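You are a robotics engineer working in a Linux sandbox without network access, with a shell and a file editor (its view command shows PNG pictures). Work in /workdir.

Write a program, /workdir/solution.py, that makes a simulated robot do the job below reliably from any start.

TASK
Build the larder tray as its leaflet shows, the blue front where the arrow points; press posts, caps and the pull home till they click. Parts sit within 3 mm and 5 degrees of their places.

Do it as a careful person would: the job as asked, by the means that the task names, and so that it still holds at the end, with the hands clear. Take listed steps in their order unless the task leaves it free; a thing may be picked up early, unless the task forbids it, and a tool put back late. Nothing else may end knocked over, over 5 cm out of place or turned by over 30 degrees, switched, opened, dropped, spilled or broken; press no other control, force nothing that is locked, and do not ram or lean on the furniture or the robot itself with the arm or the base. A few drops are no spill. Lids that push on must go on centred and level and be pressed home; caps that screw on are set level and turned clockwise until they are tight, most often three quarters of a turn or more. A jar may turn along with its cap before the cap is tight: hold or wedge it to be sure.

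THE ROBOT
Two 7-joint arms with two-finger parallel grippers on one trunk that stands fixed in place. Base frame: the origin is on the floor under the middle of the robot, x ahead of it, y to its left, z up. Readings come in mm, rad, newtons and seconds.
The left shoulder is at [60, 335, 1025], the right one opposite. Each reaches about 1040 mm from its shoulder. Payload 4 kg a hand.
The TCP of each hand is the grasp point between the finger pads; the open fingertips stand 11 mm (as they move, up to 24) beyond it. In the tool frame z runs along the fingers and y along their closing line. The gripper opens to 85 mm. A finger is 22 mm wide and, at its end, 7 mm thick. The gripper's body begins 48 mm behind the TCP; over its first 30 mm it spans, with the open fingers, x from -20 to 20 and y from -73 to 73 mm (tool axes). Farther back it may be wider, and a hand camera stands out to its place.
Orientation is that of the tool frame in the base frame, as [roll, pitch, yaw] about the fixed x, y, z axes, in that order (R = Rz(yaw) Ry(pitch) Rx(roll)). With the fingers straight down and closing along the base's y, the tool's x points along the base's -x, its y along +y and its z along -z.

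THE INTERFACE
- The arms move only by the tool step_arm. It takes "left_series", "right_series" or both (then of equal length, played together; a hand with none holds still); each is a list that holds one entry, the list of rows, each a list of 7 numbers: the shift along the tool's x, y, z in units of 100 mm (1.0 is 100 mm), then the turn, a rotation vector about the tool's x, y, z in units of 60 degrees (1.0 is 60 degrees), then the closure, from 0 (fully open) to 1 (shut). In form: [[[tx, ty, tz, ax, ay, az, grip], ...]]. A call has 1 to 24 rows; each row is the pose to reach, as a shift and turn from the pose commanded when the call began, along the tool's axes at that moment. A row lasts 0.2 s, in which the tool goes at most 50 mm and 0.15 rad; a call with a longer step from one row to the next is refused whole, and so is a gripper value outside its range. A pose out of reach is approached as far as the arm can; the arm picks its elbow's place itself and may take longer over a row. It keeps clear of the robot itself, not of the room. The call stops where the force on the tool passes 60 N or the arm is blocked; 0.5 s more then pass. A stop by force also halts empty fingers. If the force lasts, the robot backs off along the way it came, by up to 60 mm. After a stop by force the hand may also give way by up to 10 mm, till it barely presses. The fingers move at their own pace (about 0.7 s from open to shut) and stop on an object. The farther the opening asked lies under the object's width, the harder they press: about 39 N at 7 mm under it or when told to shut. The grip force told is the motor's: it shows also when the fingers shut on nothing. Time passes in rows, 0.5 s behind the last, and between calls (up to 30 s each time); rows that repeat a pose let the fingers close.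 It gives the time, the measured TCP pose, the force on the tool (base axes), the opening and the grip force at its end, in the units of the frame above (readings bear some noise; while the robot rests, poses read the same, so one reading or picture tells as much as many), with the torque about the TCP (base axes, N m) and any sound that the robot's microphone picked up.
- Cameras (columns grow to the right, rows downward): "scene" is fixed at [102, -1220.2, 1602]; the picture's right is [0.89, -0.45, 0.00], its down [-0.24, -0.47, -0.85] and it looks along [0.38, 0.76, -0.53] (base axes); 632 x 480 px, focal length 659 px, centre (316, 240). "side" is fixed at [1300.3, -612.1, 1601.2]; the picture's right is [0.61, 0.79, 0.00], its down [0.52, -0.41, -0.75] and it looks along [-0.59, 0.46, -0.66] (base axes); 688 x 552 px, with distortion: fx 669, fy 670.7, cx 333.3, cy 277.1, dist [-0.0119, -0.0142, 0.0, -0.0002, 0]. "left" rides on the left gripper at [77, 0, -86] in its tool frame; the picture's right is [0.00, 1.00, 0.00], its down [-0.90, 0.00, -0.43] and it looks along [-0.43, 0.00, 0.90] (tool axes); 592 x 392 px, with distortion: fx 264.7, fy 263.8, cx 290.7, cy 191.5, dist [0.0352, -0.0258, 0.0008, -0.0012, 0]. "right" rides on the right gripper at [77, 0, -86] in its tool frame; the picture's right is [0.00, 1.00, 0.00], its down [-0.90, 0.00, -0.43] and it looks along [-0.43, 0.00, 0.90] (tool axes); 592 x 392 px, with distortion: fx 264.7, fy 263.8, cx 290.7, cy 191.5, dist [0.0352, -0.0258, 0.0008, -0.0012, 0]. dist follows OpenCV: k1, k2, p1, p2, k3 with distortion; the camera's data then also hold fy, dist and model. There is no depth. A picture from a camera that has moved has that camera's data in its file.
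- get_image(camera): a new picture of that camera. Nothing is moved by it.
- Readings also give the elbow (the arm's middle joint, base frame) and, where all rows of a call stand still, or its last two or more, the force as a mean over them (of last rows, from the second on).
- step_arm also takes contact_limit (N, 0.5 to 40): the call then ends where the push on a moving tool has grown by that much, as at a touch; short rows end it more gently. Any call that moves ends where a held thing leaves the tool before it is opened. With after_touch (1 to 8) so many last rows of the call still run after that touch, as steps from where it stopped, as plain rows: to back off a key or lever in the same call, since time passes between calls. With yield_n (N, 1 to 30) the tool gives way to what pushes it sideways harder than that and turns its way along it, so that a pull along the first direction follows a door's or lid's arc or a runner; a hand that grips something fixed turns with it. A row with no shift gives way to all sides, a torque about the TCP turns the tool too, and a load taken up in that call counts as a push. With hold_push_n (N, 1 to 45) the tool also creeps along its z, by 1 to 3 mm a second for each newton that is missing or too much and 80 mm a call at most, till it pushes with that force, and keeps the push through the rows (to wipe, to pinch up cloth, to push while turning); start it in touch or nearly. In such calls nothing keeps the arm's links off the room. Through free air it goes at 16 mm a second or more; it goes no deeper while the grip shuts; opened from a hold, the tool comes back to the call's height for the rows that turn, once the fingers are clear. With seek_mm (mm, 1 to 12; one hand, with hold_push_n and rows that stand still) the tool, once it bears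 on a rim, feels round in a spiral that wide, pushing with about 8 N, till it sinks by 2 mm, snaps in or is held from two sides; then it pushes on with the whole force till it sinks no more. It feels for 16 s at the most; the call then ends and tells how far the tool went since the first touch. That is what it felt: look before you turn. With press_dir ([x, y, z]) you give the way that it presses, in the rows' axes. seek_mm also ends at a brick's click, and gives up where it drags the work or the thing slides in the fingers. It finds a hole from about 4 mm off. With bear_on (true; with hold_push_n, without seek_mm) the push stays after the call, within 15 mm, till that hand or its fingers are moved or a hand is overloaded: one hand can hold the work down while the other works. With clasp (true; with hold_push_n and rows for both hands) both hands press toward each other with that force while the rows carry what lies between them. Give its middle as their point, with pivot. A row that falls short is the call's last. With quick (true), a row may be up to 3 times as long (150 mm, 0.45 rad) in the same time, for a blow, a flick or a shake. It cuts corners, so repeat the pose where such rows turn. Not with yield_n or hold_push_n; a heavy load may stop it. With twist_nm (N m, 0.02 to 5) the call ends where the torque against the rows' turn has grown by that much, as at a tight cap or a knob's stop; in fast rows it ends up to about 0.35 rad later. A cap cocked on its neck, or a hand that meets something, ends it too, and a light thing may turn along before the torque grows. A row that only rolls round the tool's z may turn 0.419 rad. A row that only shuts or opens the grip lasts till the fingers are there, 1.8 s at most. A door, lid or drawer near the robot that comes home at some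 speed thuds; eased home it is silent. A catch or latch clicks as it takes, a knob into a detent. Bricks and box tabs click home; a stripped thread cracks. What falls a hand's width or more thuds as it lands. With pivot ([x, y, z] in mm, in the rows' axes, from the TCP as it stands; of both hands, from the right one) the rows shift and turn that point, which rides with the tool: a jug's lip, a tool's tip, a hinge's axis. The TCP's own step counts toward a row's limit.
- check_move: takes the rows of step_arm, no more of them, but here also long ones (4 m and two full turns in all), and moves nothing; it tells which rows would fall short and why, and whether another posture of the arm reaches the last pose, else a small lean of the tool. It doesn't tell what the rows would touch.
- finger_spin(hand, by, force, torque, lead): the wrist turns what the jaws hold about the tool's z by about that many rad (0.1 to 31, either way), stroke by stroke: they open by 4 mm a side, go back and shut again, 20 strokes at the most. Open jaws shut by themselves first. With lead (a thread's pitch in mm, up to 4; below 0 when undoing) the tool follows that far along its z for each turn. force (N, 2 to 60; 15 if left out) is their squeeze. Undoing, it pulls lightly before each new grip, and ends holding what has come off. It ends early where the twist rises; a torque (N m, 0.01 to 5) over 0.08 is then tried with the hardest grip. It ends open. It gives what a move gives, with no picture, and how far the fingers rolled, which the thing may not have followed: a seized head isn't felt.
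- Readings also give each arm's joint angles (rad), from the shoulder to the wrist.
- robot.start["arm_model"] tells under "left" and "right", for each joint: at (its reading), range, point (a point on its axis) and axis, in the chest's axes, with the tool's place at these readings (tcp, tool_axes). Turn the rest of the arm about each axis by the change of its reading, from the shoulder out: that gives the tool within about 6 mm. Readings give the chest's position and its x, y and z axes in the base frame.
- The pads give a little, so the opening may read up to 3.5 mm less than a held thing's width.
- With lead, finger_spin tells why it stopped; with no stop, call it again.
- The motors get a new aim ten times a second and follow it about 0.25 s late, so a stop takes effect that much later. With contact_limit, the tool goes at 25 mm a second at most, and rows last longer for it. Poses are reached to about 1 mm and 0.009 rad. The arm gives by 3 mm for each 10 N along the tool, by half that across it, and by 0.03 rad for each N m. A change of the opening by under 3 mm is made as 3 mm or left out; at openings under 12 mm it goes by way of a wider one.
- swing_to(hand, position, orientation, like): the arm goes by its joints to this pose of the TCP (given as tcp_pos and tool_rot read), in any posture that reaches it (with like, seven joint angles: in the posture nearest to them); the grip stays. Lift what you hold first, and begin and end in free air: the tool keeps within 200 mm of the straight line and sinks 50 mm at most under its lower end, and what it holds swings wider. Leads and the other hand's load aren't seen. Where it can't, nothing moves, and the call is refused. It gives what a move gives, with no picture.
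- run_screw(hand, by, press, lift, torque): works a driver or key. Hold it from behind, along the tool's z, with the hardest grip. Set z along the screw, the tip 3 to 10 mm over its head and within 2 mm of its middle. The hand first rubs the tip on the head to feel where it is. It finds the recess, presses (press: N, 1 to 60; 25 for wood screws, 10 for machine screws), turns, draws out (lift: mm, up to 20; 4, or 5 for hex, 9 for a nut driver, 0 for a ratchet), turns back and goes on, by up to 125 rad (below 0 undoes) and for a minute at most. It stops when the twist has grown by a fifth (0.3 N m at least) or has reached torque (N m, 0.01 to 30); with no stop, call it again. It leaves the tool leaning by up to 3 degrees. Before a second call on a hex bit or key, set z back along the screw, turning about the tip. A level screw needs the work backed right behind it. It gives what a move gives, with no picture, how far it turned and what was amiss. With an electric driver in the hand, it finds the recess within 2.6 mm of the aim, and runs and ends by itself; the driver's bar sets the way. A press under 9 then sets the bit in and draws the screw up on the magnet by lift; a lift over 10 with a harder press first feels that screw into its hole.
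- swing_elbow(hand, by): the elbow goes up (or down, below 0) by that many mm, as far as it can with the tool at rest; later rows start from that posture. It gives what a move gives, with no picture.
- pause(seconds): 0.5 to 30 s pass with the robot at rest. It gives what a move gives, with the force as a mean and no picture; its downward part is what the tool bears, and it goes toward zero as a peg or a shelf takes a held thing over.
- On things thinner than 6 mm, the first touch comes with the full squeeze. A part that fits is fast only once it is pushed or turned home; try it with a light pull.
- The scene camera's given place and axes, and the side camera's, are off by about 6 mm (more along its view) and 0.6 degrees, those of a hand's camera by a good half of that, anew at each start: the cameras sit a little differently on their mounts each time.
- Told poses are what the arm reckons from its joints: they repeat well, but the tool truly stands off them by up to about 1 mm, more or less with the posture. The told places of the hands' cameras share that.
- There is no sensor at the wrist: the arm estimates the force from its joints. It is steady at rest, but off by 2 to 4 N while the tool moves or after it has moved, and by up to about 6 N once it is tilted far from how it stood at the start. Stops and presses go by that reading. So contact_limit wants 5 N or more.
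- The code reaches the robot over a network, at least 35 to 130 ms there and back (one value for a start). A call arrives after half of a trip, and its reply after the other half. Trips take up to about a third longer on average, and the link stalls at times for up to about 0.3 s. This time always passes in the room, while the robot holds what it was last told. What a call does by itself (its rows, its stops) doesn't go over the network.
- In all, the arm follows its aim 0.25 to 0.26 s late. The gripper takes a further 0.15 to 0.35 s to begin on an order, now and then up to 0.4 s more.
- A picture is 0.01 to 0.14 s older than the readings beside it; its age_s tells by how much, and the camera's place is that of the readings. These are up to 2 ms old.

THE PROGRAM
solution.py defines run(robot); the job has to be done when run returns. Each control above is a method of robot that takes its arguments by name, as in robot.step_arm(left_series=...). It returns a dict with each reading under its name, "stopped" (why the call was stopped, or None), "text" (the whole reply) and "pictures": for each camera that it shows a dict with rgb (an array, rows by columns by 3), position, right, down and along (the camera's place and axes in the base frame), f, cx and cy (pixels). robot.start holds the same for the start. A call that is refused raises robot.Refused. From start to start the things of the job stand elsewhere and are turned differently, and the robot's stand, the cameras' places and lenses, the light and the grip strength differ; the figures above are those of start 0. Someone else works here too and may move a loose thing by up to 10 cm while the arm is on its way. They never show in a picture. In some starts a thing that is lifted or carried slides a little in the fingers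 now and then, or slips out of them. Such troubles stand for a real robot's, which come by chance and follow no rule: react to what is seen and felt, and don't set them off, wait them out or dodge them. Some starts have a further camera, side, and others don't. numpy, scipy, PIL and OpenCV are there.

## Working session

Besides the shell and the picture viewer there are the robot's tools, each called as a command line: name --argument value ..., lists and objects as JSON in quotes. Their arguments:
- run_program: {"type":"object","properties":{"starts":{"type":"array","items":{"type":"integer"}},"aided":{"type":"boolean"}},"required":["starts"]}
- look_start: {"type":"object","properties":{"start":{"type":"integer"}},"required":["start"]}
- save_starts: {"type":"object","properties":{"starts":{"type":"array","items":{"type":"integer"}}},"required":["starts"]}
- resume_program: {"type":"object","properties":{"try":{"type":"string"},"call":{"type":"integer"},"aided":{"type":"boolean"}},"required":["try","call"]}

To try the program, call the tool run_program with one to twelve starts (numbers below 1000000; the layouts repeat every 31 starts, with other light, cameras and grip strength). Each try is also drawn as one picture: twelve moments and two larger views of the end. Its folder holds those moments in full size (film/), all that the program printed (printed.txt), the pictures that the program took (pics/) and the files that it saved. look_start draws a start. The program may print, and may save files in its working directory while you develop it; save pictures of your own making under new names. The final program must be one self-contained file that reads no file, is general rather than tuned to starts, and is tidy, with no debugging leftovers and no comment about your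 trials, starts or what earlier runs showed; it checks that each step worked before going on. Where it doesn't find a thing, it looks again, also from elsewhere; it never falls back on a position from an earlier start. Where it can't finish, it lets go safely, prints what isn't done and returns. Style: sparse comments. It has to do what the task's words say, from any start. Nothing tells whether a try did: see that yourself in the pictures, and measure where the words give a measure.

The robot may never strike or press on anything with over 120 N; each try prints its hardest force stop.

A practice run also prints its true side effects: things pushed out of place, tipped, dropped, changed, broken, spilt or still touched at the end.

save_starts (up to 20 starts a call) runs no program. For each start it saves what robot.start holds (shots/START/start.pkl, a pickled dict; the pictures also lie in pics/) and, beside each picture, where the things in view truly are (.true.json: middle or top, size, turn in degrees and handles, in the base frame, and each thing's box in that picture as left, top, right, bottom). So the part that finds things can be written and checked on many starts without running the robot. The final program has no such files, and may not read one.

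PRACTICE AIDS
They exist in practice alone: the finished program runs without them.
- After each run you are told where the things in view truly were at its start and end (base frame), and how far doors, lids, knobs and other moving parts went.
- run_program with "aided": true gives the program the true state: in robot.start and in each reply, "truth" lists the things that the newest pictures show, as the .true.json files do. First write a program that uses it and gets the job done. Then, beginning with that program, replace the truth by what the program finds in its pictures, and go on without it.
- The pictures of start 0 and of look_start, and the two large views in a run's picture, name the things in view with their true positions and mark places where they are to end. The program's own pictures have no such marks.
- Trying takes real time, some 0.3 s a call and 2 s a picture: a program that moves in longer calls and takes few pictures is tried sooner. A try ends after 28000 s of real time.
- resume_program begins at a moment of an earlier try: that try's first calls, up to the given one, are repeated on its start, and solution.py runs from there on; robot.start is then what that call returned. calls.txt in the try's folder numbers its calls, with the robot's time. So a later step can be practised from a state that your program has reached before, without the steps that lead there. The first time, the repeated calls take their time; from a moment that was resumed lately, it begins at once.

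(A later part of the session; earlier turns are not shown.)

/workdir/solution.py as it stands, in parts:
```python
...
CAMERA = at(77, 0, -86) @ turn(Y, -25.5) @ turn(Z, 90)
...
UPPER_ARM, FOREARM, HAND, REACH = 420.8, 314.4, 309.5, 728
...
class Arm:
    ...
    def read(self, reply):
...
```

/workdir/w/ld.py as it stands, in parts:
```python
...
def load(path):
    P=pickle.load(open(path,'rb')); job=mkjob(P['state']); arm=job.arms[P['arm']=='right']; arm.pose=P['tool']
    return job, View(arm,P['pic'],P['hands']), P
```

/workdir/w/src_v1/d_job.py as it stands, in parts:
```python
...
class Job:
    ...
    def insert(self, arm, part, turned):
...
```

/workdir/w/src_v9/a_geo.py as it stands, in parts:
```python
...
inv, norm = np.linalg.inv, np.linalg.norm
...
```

View /tmp/a.png

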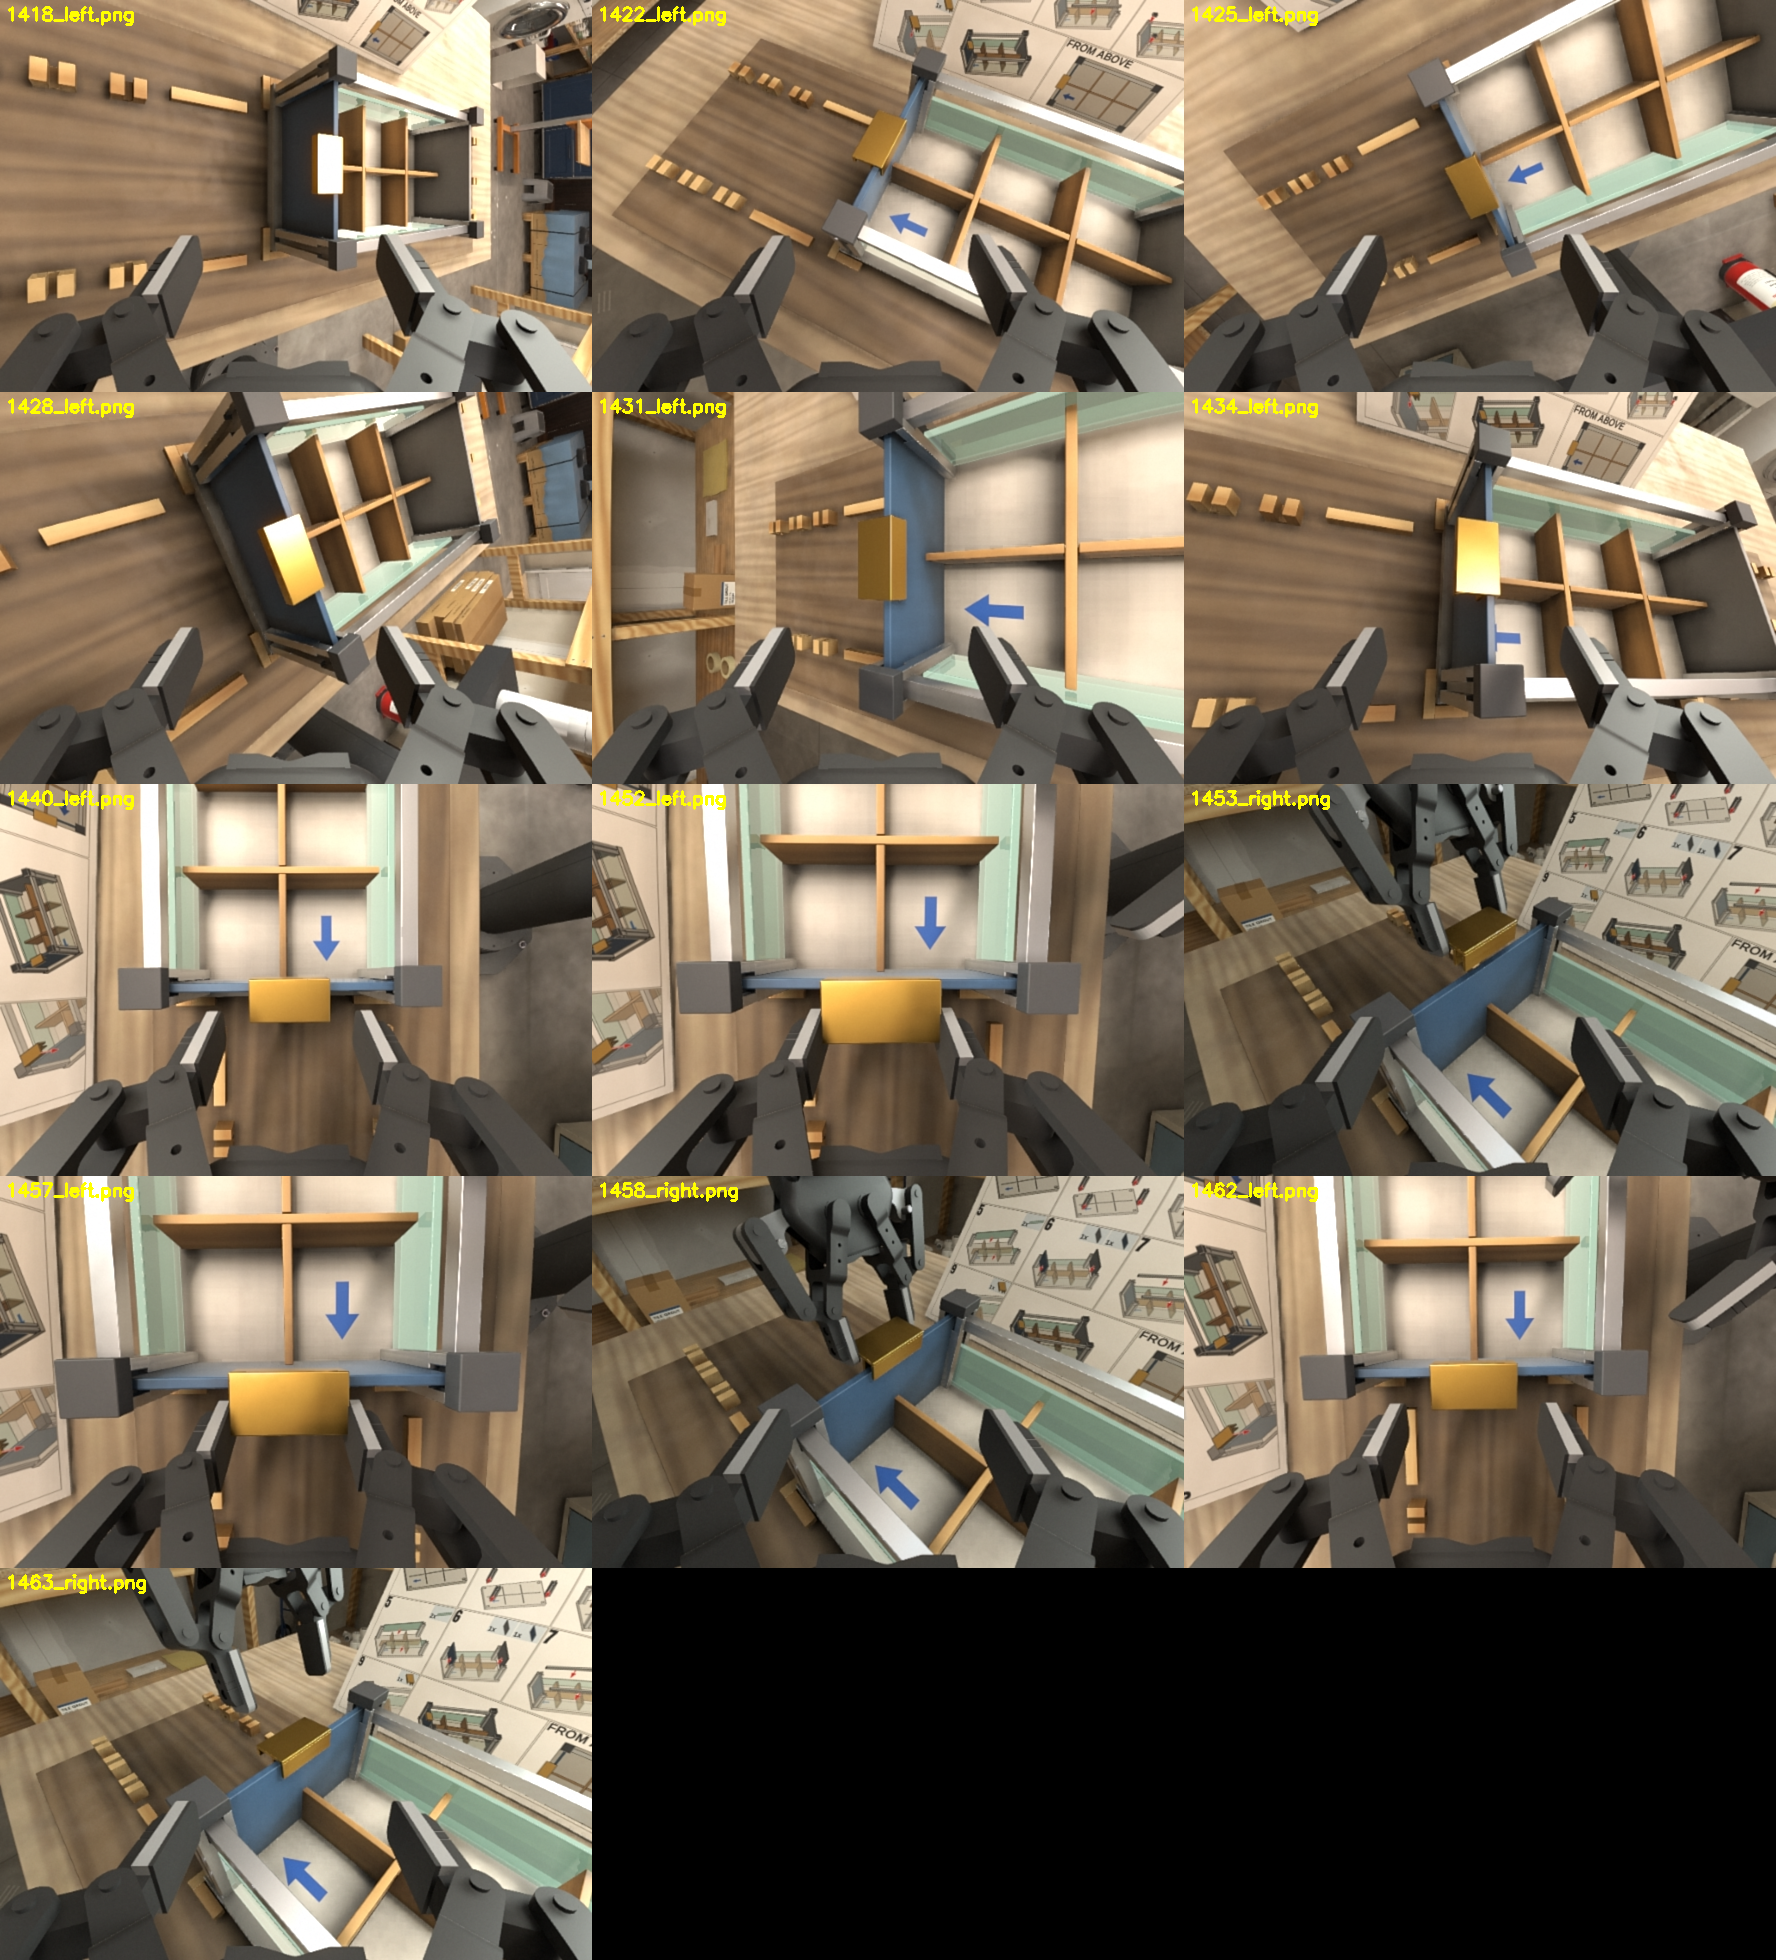

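View /tmp/b.png

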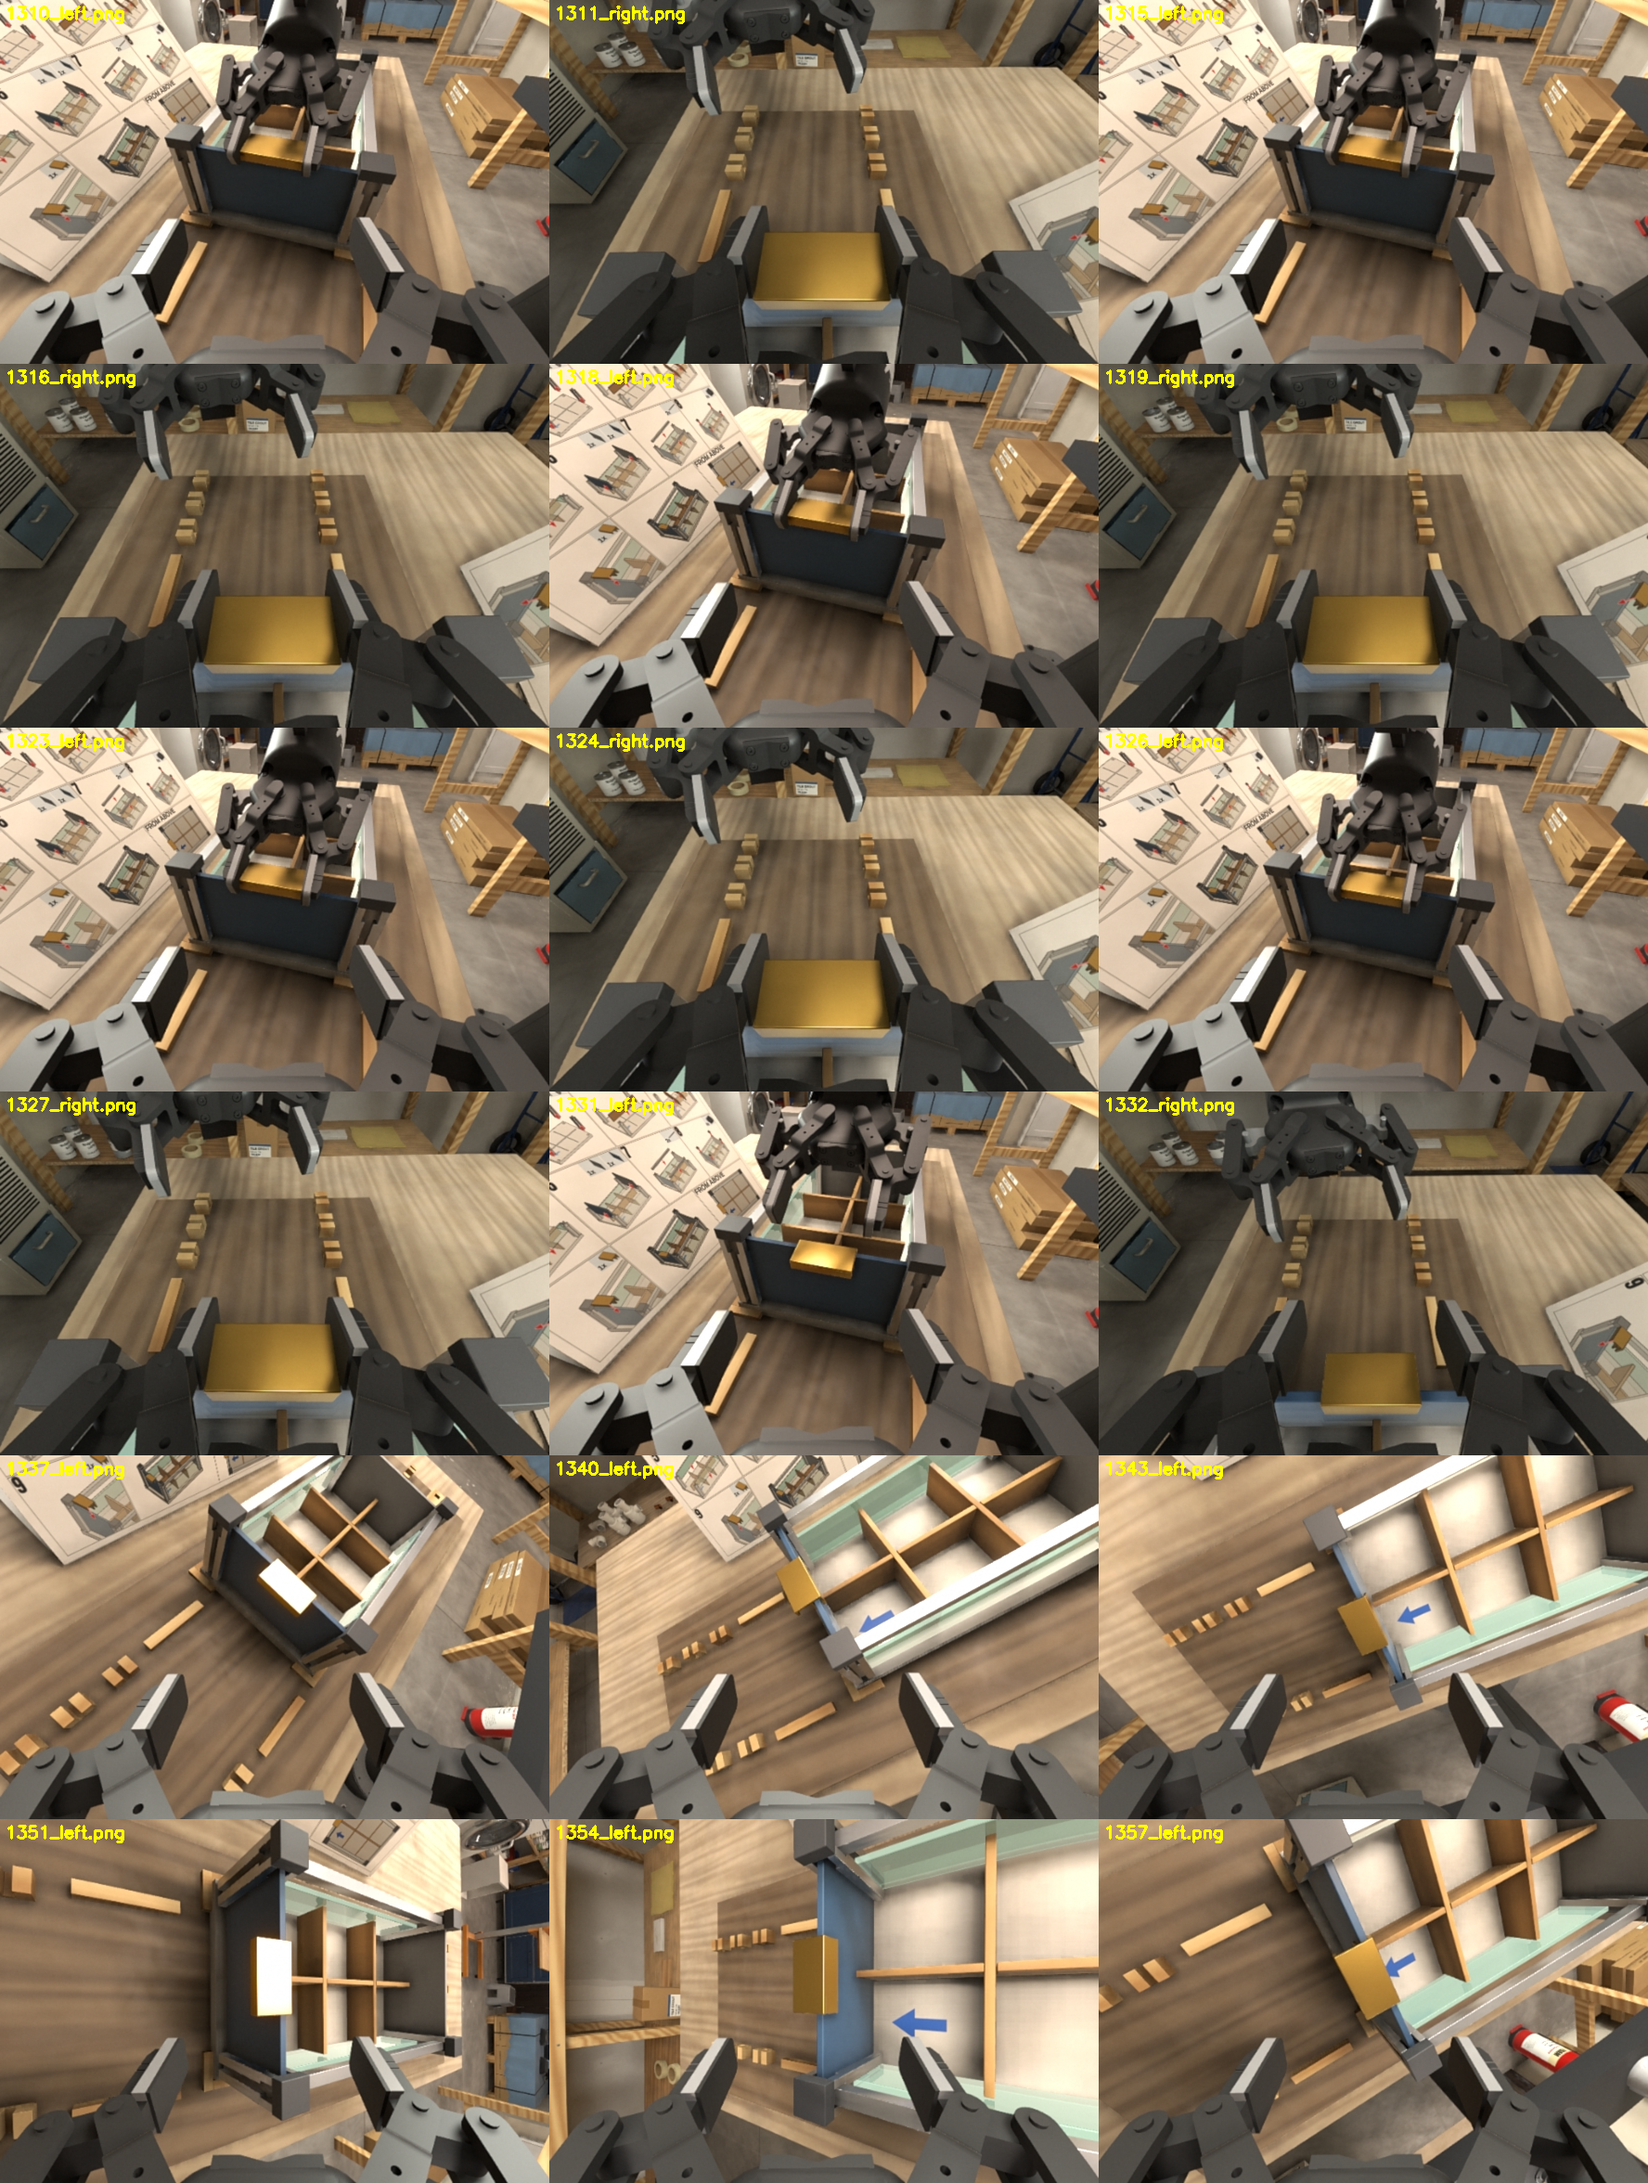

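```bash
cd /workdir; sed -n 175,310p w/src/a_geo.py | cut -c1-220; cat > w/t60.py <<'E'
import sys,json,glob,os,pickle; sys.path.insert(0,'/workdir')
import numpy as np
exec(open('/workdir/runs/040_start2018/solution.py').read())
for n in sys.argv[2:]:
    f=glob.glob(f'/workdir/runs/{sys.argv[1]}/pics/{n}_*.json')[0]; d=json.load(open(f))
    C=np.eye(4); C[:3,:3]=np.array([d['right'],d['down'],d['along']]).T; C[:3,3]=d['position']
    T=C@inv(CAMERA); side=1 if 'left' in f else -1
    sh=np.array([60,335*side,1025.])
    print(os.path.basename(f),T[:3,3].round(1),T[:3,2].round(3),T[:3,1].round(3),round(norm(T[:3,3]-HAND*T[:3,2]-sh),1))
E
OMP_NUM_THREADS=1 python w/t60.py 040_start2018 1311 1316 1319 1324 1327 1332 1452 1457; ls runs/040_start2018/pics | grep json| sed 's/.json//' | sort -n | awk -F_ '$1>1280 && $1<1312' | tr '\n' ' '
```

```text
TABLE = np.array([(-222, -594), (210, 594)])    # its free part

# Colours as warmth and greenness, which TINTS takes from the logarithms of red, green and blue; then brightness.
TINTS = np.array([(0.62, 0.16, -0.78), (-0.78, 1.4, -0.62), (1 / 3, 1 / 3, 1 / 3)])
WOOD, GREY, ORANGE, GREEN, BLUE, BRASS = (0.16, 0), (0, 0), (0.41, 0.05), (-0.11, 0.17), (-0.24, 0.02), (0.54, 0.22)


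@dataclass(eq=False)
class Kind:
    solids: np.ndarray
    edges: tuple = None
    top: float = 0        # height of the edge or face that is gripped
    thick: float = 6      # between the jaws
    depths: tuple = ()    # how far the fingers may reach below the top
    offsets: tuple = (0,)
    pitches: range = range(10, 65, 5)
    rolls: tuple = (0,)   # of the hand against the part that its holder allows
    turns: tuple = (0, 180)    # about its height, and
    tumbles: tuple = (0,)      # about its length, after which it looks the same
    gates: tuple = ()     # heights over its seat at which it enters something
    holder: tuple = ()    # the same for its holder
    play: float = 0       # across its last gate, if it may go in leaning
    button: tuple = ()    # where it is pressed home
    bright: bool = False  # its edges run with the brighter side on their right

    def __post_init__(self):
        self.edges = self.edges or outer_edges(self.solids, 5)
        corners = np.concatenate([apply(box, CUBE) for box in self.solids])
        self.low, self.high = corners.min(0), corners.max(0)
        self.corners = np.where(CUBE > 0, self.high, self.low)
        self.middle, self.half = (self.high + self.low) / 2, (self.high - self.low) / 2

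    def turned(self, axis, degrees):
        return about(at(*self.middle), turn(axis, degrees))


def base_outline():
    def square(x, y, half):
        return [(x - half, y - half), (x - half, y + half), (x + half, y + half), (x + half, y - half)]
    g, arm, end = 3.45, 86.5, 146.5
    grooves = [(-g, -end), (-g, -50 - g), (-arm, -50 - g), (-arm, -50 + g), (-g, -50 + g),
               (-g, 50 - g), (-arm, 50 - g), (-arm, 50 + g), (-g, 50 + g), (-g, end)]
    loops = [[(105, -165), (105, 165), (-105, 165), (-105, -165)],
             grooves + [(-x, -y) for x, y in grooves],
             [(-50.3, 81), (-50.3, 107.8), (-59.1, 107.8), (-45, 128.8), (-30.9, 107.8), (-39.7, 107.8), (-39.7, 81)]]
    loops += [square(90 * i, 150 * j, 7.15) for i in SIGNS for j in SIGNS]
    return along([[(*loop[k - 1], 0), (*loop[k], 0)] for loop in loops for k in range(len(loop))], 4)


def plate(length, height, slots=(), solid=(0, 0), **more):
    """A 6 mm plate; at its slots only the heights within solid remain."""
    cuts = [-length / 2] + [x + side for x in slots for side in (-3.7, 3.7)] + [length / 2]
    pieces = [(a, b, -3, 3, *(solid if k % 2 else (0, height))) for k, (a, b) in enumerate(zip(cuts, cuts[1:]))]
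    return Kind(boxes(*pieces), top=height, depths=(26, 20, 15, 12), offsets=(0, -12, 12, -22, 22, -30, 30),
                rolls=(0, -1.5, 1.5), holder=(14,), **more)


BASE = Kind(boxes((-105, 105, -165, 165, BOARD_TOP, 0)), base_outline(), bright=True)
POST = Kind(boxes((-6.7, 6.7, -6.7, 6.7, -10, 0), (-7, 7, -7, 7, 0, 96), (-4, 4, -4, 4, 96, 103),
                  *[(inner * i, 13 * i, inner * j, 13 * j, *heights) for i in SIGNS for j in SIGNS
                    for inner, heights in ((3.9, (0, 80)), (7, (80, 96)))]),
            top=96, thick=26, depths=(37,), turns=(0, 90, 180, 270), gates=(10,), holder=(10,), button=(0, 0, 103))
LONG = plate(292, 50, (-50, 50), (0, 25), gates=(5,))
CROSS = plate(172, 50, (0,), (25, 50), gates=(50, 25, 5))
PANE = plate(284, 58, tumbles=(0, 180), gates=(96, 80), play=2.2)
PANEL = plate(164, 94, tumbles=(0, 180), gates=(96, 80))
RAIL = Kind(boxes((-142, 142, -6, 6, 0, 12)), top=12, thick=12, depths=(19, 16, 10), offsets=(0, -12, 12, -22, 22),
            rolls=(0, -8, 8), tumbles=(0, 90, 180, 270), gates=(16,), play=1.6)
CAP = Kind(boxes((-13.1, 13.1, -13.1, 13.1, 0, 12)), top=12, thick=27, depths=(10, 7), offsets=(0, -4, 4),
           pitches=range(-60, 61, 10), rolls=(0, -8, 8), turns=(0, 90, 180, 270), gates=(7,), button=(0, 0, 12))
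CAP_FLIP = CAP.turned(X, 180)
PULL = Kind(boxes((-14.8, 14.8, -28, 28, 0, 2.5), (-14.8, -12.4, -28, 28, -14, 0), (-5.6, -3.2, -28, 28, -14, 0),
                  (12.4, 14.8, -28, 28, -6.5, 0)),
            top=2.5, thick=56, depths=(16, 13, 10), offsets=(0, -4, 4, -8, 8, -12, 12), turns=(0,),
            gates=(14,), holder=(14,), button=(-8, 0, 2.5))

# name, kind, colour, place in its holder, place in the tray; in the leaflet's order
LEAFLET = [
    *[(f'post {k + 1}', POST, GREY, at(-90, -241 - 56 * k, -3), at(x, y))
      for k, (x, y) in enumerate([(90, 150), (90, -150), (-90, 150), (-90, -150)])],
    ('long divider', LONG, ORANGE, at(-20, 318, -12), at(0, 0, -5) @ turn(Z, 90)),
    ('cross divider 1', CROSS, ORANGE, at(48, -262, -12), at(0, -50, -5)),
    ('cross divider 2', CROSS, ORANGE, at(48, -314, -12), at(0, 50, -5)),
    ('side pane 1', PANE, GREEN, at(-20, 370, -12), at(90) @ turn(Z, 90)),
    ('side pane 2', PANE, GREEN, at(-20, 420, -12), at(-90) @ turn(Z, 90)),
    ('back panel', PANEL, GREY, at(48, -366, -12), at(0, -150)),
    ('front panel', PANEL, BLUE, at(48, -418, -12), at(0, 150)),
    ('rail 1', RAIL, GREY, at(-20, 265, -4), at(90, 0, 80) @ turn(Z, 90)),
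    ('rail 2', RAIL, GREY, at(-20, 217, -4), at(-90, 0, 80) @ turn(Z, 90)),
    *[(f'cap {k + 1}', CAP, GREY, None, at(x, y, 96))
      for k, (x, y) in enumerate([(90, 150), (90, -150), (-90, 150), (-90, -150)])],
    ('pull', PULL, BRASS, at(44, -206, 8) @ turn(Z, 90), at(0, 159, 94) @ turn(Z, 90)),
]

BOARD = (-183, 143, -447, 447, TABLE_TOP, BOARD_TOP)
FIXTURES = Kind(boxes(
    (-232, 500, -900, 900, -70, TABLE_TOP), BOARD,
    (215, 480, -330, 330, TABLE_TOP, 250),    # the leaflet on its stand
    (-108, -72, -431, -219, BOARD_TOP, -3), (9, 79, -218, -212, BOARD_TOP, 8),
    *[(x - 6, x + 6, 201, 282, BOARD_TOP, -4) for x in (-105, 65)],
    *[(home[0, 3] + 0.6 * i * kind.high[X] - 9, home[0, 3] + 0.6 * i * kind.high[X] + 9,
       home[1, 3] + 3.5 * j, home[1, 3] + 13.5 * j, BOARD_TOP, 2)
      for _, kind, _, home, _ in LEAFLET if kind.thick == 6 for i in SIGNS for j in SIGNS],
    *[(x * i, 117 * i, y * j, 178 * j, BOARD_TOP, -5) for i in SIGNS for j in SIGNS for x, y in ((74, 168), (107, 138))],
), edges=((), ()))


@dataclass(eq=False)
class Thing:
    name: str
    kind: Kind
    colour: tuple = GREY
    home: np.ndarray = None    # in its holder, and
    seat: np.ndarray = None    # in the tray, both in the kit's frame
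    pose: np.ndarray = None
    done: bool = False

    @property
    def solids(self):
        return self.pose @ self.kind.solids

    @property
    def centre(self):
        return apply(self.pose, self.kind.middle)

    def near(self, frame, place):
        return place is not None and norm(apply(frame @ place, self.kind.middle) - self.centre) < 8


def assembly(parts):
    """The base plate with these parts in their seats, as one piece."""
    pieces = [(BASE, at()), *((part.kind, part.seat) for part in parts)]
    edges = [(apply(seat, kind.edges[0]), kind.edges[1] @ seat[:3, :3].T) for kind, seat in pieces]
    return Kind(np.concatenate([seat @ kind.solids for kind, seat in pieces]), tuple(map(np.concatenate, zip(*edges))))


1311_right.json [715.3 231.1 885.7] [ 0.002  0.902 -0.433] [ 1.    -0.003 -0.003] 715.0
1316_right.json [715.2 231.8 885.4] [ 0.002  0.903 -0.429] [ 1.    -0.003 -0.003] 715.0
1319_right.json [716.7 232.  885.6] [ 0.003  0.902 -0.431] [ 1.    -0.005 -0.003] 716.1
1324_right.json [715.5 232.1 885.5] [ 0.002  0.903 -0.43 ] [ 1.    -0.004 -0.003] 715.3
1327_right.json [714.  232.8 876.6] [-0.008  0.903 -0.43 ] [ 1.     0.002 -0.013] 717.1
1332_right.json [715.  232.  915.6] [ 0.001  0.905 -0.425] [ 1.    -0.003 -0.004] 715.0
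1452_left.json [716.1 245.4 896. ] [-0.003 -0.344 -0.939] [-1.    -0.005  0.005] 676.8
1457_left.json [717.4 245.5 878.3] [-0.01  -0.335 -0.942] [-1.     0.013  0.006] 676.2
1283_left 1284_right 1286_left 1287_right 1291_left 1292_right 1296_left 1297_right 1299_left 1300_right 1304_left 1305_right 1307_left 1308_right 1310_left 1311_right 
```

```bash
cd /workdir; sed -n 1,215p w/src/b_vis.py | cut -c1-200
```

```text
# ---------------------------------------------------------------- vision

CAMERA = at(77, 0, -86) @ turn(Y, -25.5) @ turn(Z, 90)
VIEW_SPREAD = spread(0.4, 0.4, 0.4, 0.06, 0.06, 0.06)
EYE_SPREAD = np.r_[spread(4, 4, 4, 0.6, 0.6, 0.6), 0.006, 0.7, 0.7]
EDGE_NOISE = 0.7


class View:
    """A hand camera's picture. The arm's eye corrects its mount and lens, error this one pose."""

    def __init__(self, arm, picture, hands):
        self.arm, self.lens, self.hands = arm, picture, hands
        self.image = np.asarray(picture['rgb'], np.float32)
        self.told = at(*picture['position'])
        axes = np.array([picture['right'], picture['down'], picture['along']], float).T
        self.told[:3, :3] = Rotation.from_matrix(axes).as_matrix()
        self.error = np.zeros(6)

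    def imagined(self, tool, hands):
        other = copy.copy(self)
        other.told, other.hands = tool @ CAMERA, hands
        return other

    @property
    def pose(self):
        return self.told @ rigid(self.error) @ rigid(self.arm.eye[:6])

    def project(self, points):
        local = apply(inv(self.pose), points)
        depth = np.maximum(local[..., 2], 0.6 * np.hypot(local[..., 0], local[..., 1]) + 1e-3)
        x, y = local[..., 0] / depth, local[..., 1] / depth
        k1, k2, p1, p2, k3 = self.lens.get('dist', np.zeros(5))
        r2 = x * x + y * y
        radial = 1 + r2 * (k1 + r2 * (k2 + r2 * k3))
        u = (x * radial + 2 * p1 * x * y + p2 * (r2 + 2 * x * x)) * self.lens['f']
        v = (y * radial + 2 * p2 * x * y + p1 * (r2 + 2 * y * y)) * self.lens.get('fy', self.lens['f'])
        return np.stack([u, v], -1) * (1 + self.arm.eye[6]) + self.arm.eye[7:] + [self.lens['cx'], self.lens['cy']]

    def inside(self, points):
        pixels = self.project(points)
        return ((pixels > 4) & (pixels < np.array(self.image.shape[1::-1]) - 5)).all(-1)

    def sees(self, points, solids):
        eye = self.pose[:3, 3]
        return self.inside(points) & ~hidden(eye, points, self.hands, 2) & ~hidden(eye, points, solids, 0.7)

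    def sample(self, pixels, image=None, smooth=cv2.INTER_LINEAR):
        grid = pixels.reshape(len(pixels), -1, 2).astype(np.float32)
        values = cv2.remap(self.image if image is None else image, grid, None, smooth)
        return values.reshape(pixels.shape[:-1] + (-1,))

    def colour(self, points):
        return self.sample(self.project(points))

    def normals(self, points, directions):
        tangent = self.project(points + 0.1 * directions) - self.project(points)
        return np.stack([tangent[..., 1], -tangent[..., 0]], -1) / (norm(tangent, axis=-1, keepdims=True) + 1e-9)

    def pulls(self, points, normals):
        """Pixels that each edge moves along its normal for a millimetre along x, y and z."""
        pixels = self.project(points)
        return np.stack([((self.project(points + 0.01 * e) - pixels) * normals).sum(1) * 100 for e in np.eye(3)], 1)

    def visible(self, thing, solids):
        """The thing's edge points that this picture shows, and their directions, in its own frame."""
        points, directions = thing.kind.edges
        world = apply(thing.pose, points)
        shown = self.sees(world, solids) & ~hidden(self.pose[:3, 3], world, thing.solids, -0.02)
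        rays = apply(inv(thing.pose), self.pose[:3, 3]) - points
        shown &= abs((rays * directions).sum(1)) < 0.985 * norm(rays, axis=1)
        return points[shown], directions[shown]

    def find_edges(self, points, normals, radius, signed):
        """Distance along each normal to the likeliest edge, in pixels, and that edge's contrast."""
        span = np.arange(-radius - 1, radius + 1.01, 0.25)
        tangents = normals[:, ::-1] * [-1, 1]
        grid = (self.project(points)[:, None, None] + span[:, None, None] * normals[:, None, None]
                + np.array([-1, 0, 1])[:, None] * tangents[:, None, None])
        profile = self.sample(grid, smooth=cv2.INTER_CUBIC).mean(2)
        change = profile[:, 4:] - profile[:, :-4]
        slope = np.maximum(change.mean(2), 0) if signed else norm(change, axis=2) / math.sqrt(3)
        before, here, after, span = slope[:, :-2], slope[:, 1:-1], slope[:, 2:], span[3:-3]
        score = np.where((here >= before) & (here > after), np.sqrt(here) * np.exp(-(span / radius) ** 2), 0)
        best = np.arange(len(points)), score.argmax(1)
        bend = np.minimum(before[best] - 2 * here[best] + after[best], -1e-6)
        found = score[best] > 0
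        return (span[best[1]] + 0.125 * (before[best] - after[best]) / bend) * found, here[best] * found


def wrench(points, pulls, frame):
    local = pulls @ frame[:3, :3]
    return np.c_[local, np.cross(apply(inv(frame), points), local)]


def adjust(views, groups, solids, radii, calibrate=False):
    """Fits the edges of things in the views and returns the share of each thing's edges that match.

    A group is (things that move as one, a frame, their spread in it); solids(thing) may hide a thing.
    """
    arms = list(dict.fromkeys(view.arm for view in views)) if calibrate else []
    blocks = ([([view], view.error, VIEW_SPREAD) for view in views] + [([arm], arm.eye, EYE_SPREAD) for arm in arms]
              + [(things, np.zeros(6), np.maximum(sigma, 1e-6)) for things, _, sigma in groups])
    ends = np.cumsum([len(value) for _, value, _ in blocks])
    slot = {owner: slice(end - len(value), end) for (owners, value, _), end in zip(blocks, ends) for owner in owners}
    state, sigma = (np.concatenate([block[k] for block in blocks]) for k in (1, 2))
    frames = {thing: frame for things, frame, _ in groups for thing in things}
    first = {thing: thing.pose for thing in frames}
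    for k, radius in enumerate(np.repeat(radii, 2)):
        if k % 6 == 0:
            shown = {(view, thing): view.visible(thing, solids(thing)) for view in views for thing in frames}
        normal, right = np.diag(sigma ** -2), -state / sigma ** 2
        matches = {thing: [] for thing in frames}
        for (view, thing), (points, directions) in shown.items():
            if not len(points):
                continue
            points = apply(thing.pose, points)
            normals = view.normals(points, directions @ thing.pose[:3, :3].T)
            offsets, contrast = view.find_edges(points, normals, radius, thing.kind.bright)
            pulls = view.pulls(points, normals)
            rows = np.zeros((len(points), len(state)))
            rows[:, slot[view]] = -wrench(points, pulls, view.pose)
            rows[:, slot[thing]] = wrench(points, pulls, frames[thing])
            if calibrate:
                zoom = ((view.project(points) - [view.lens['cx'], view.lens['cy']]) * normals).sum(1)
                rows[:, slot[view.arm]] = np.c_[rows[:, slot[view]], zoom, normals]
            weight = contrast ** 2 / (contrast ** 2 + 36) / (1 + (offsets / (radius / 4)) ** 2) / EDGE_NOISE ** 2
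            normal += rows.T @ (rows * weight[:, None])
            right += rows.T @ (offsets * weight)
            matches[thing] += list((abs(offsets) < 0.7) & (contrast > 3))
        state = state + np.linalg.solve(normal, right)
        for view in views:
            view.error = state[slot[view]]
        for arm in arms:
            arm.eye = state[slot[arm]]
        for thing, frame in frames.items():
            thing.pose = about(frame, rigid(state[slot[thing]])) @ first[thing]
    return {thing: sum(hits) / (len(hits) + 5) for thing, hits in matches.items()}


def doubt(views, thing, solids):
    """How far off the thing's corners may be after a fit in these views."""
    normal = np.diag(spread(5, 5, 5, 5, 5, 5) ** -2)
    for view in views:
        points, directions = view.visible(thing, solids)
        points = apply(thing.pose, points)
        rows = wrench(points, view.pulls(points, view.normals(points, directions @ thing.pose[:3, :3].T)), thing.pose)
        normal += rows.T @ rows / EDGE_NOISE ** 2
    rows = wrench(np.repeat(thing.kind.corners, 3, 0), np.tile(np.eye(3), (8, 1)), np.eye(4))
    return math.sqrt(np.trace(rows @ inv(normal) @ rows.T) / 8)


def search(views, thing, solids, frame, sigma, rounds=6):
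    """Moves the thing, within its spread, to where its edges lie best on those of the pictures."""
    rng = np.random.default_rng(0)
    evidence = []
    for view in views:
        points, directions = view.visible(thing, solids)
        if len(points):
            keep = rng.permutation(len(points))[:220]
            points = apply(thing.pose, points[keep])
            normals = view.normals(points, directions[keep] @ thing.pose[:3, :3].T)
            soft = cv2.GaussianBlur(view.image, None, 0.6)
            slopes = [cv2.Sobel(soft, cv2.CV_32F, dx, 1 - dx, scale=0.125) for dx in (1, 0)]
            evidence.append((view, points, normals.astype(np.float32), slopes))
    best = np.zeros(6)
    for k in range(rounds):
        tries = best + rng.normal(size=(600, 6)) * (rng.random((600, 6)) < (0.8, 0.4)[k % 2]) * (1.2, 0.8, 0.3)[k % 3]
        tries[0] = best
        motions = about(frame, rigid(tries * sigma))
        score = -0.4 * (tries ** 2).sum(1)
        for view, points, normals, slopes in evidence:
            pixels = view.project(points @ motions[:, :3, :3].transpose(0, 2, 1) + motions[:, None, :3, 3])
            slope = sum(view.sample(pixels, slopes[c]) * normals[:, c, None] for c in (0, 1))
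            slope = np.maximum(slope.mean(2), 0) if thing.kind.bright else norm(slope, axis=2) / math.sqrt(3)
            score += (slope / (slope + 8)).sum(1)
        best = tries[score.argmax()]
    thing.pose = about(frame, rigid(best * sigma)) @ thing.pose


def slide(views, thing, solids):
    """Shifts a long thing along its length if its ends match better there, which its long edges cannot tell."""
    start = thing.pose

    def score(shift):
        thing.pose = start @ at(shift)
        total = 3 * min(0, gap(thing.solids, solids, 0) + 2) - (shift / 20) ** 2
        for view in views:
            points, directions = view.visible(thing, solids)
            across = abs(directions[:, X]) < 0.5
            if across.any():
                points = apply(thing.pose, points[across])
                offsets, contrast = view.find_edges(points, view.normals(points, directions[across] @ start[:3, :3].T), 1.5, False)
                total += (contrast / (contrast + 10) * (abs(offsets) < 0.9) - 0.25).sum()
        return total

    shift = max(range(-40, 41), key=score) if thing.kind.half[X] > 40 else 0
    thing.pose = start @ at(shift) if abs(shift) > 2 else start
    return abs(shift) > 2


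def plan_view(view, frame, xs, ys):
    """The picture as seen from straight above the frame's xy plane (rows along x), and its points."""
    points = apply(frame, np.stack([*np.meshgrid(xs, ys, indexing='ij'), np.zeros((len(xs), len(ys)))], -1))
    return view.colour(points), points


def blueness(rgb):
    return (rgb[..., 2] - rgb[..., 0]) / (rgb[..., 2] + rgb[..., 0] + 10)


def guess_base(view):
    """Rough pose of the white plate, from its outline and its arrow."""
    best, span = (-1, None), np.arange(-220, 221, 4.0)
    x, y = np.meshgrid(span, span, indexing='ij')
```

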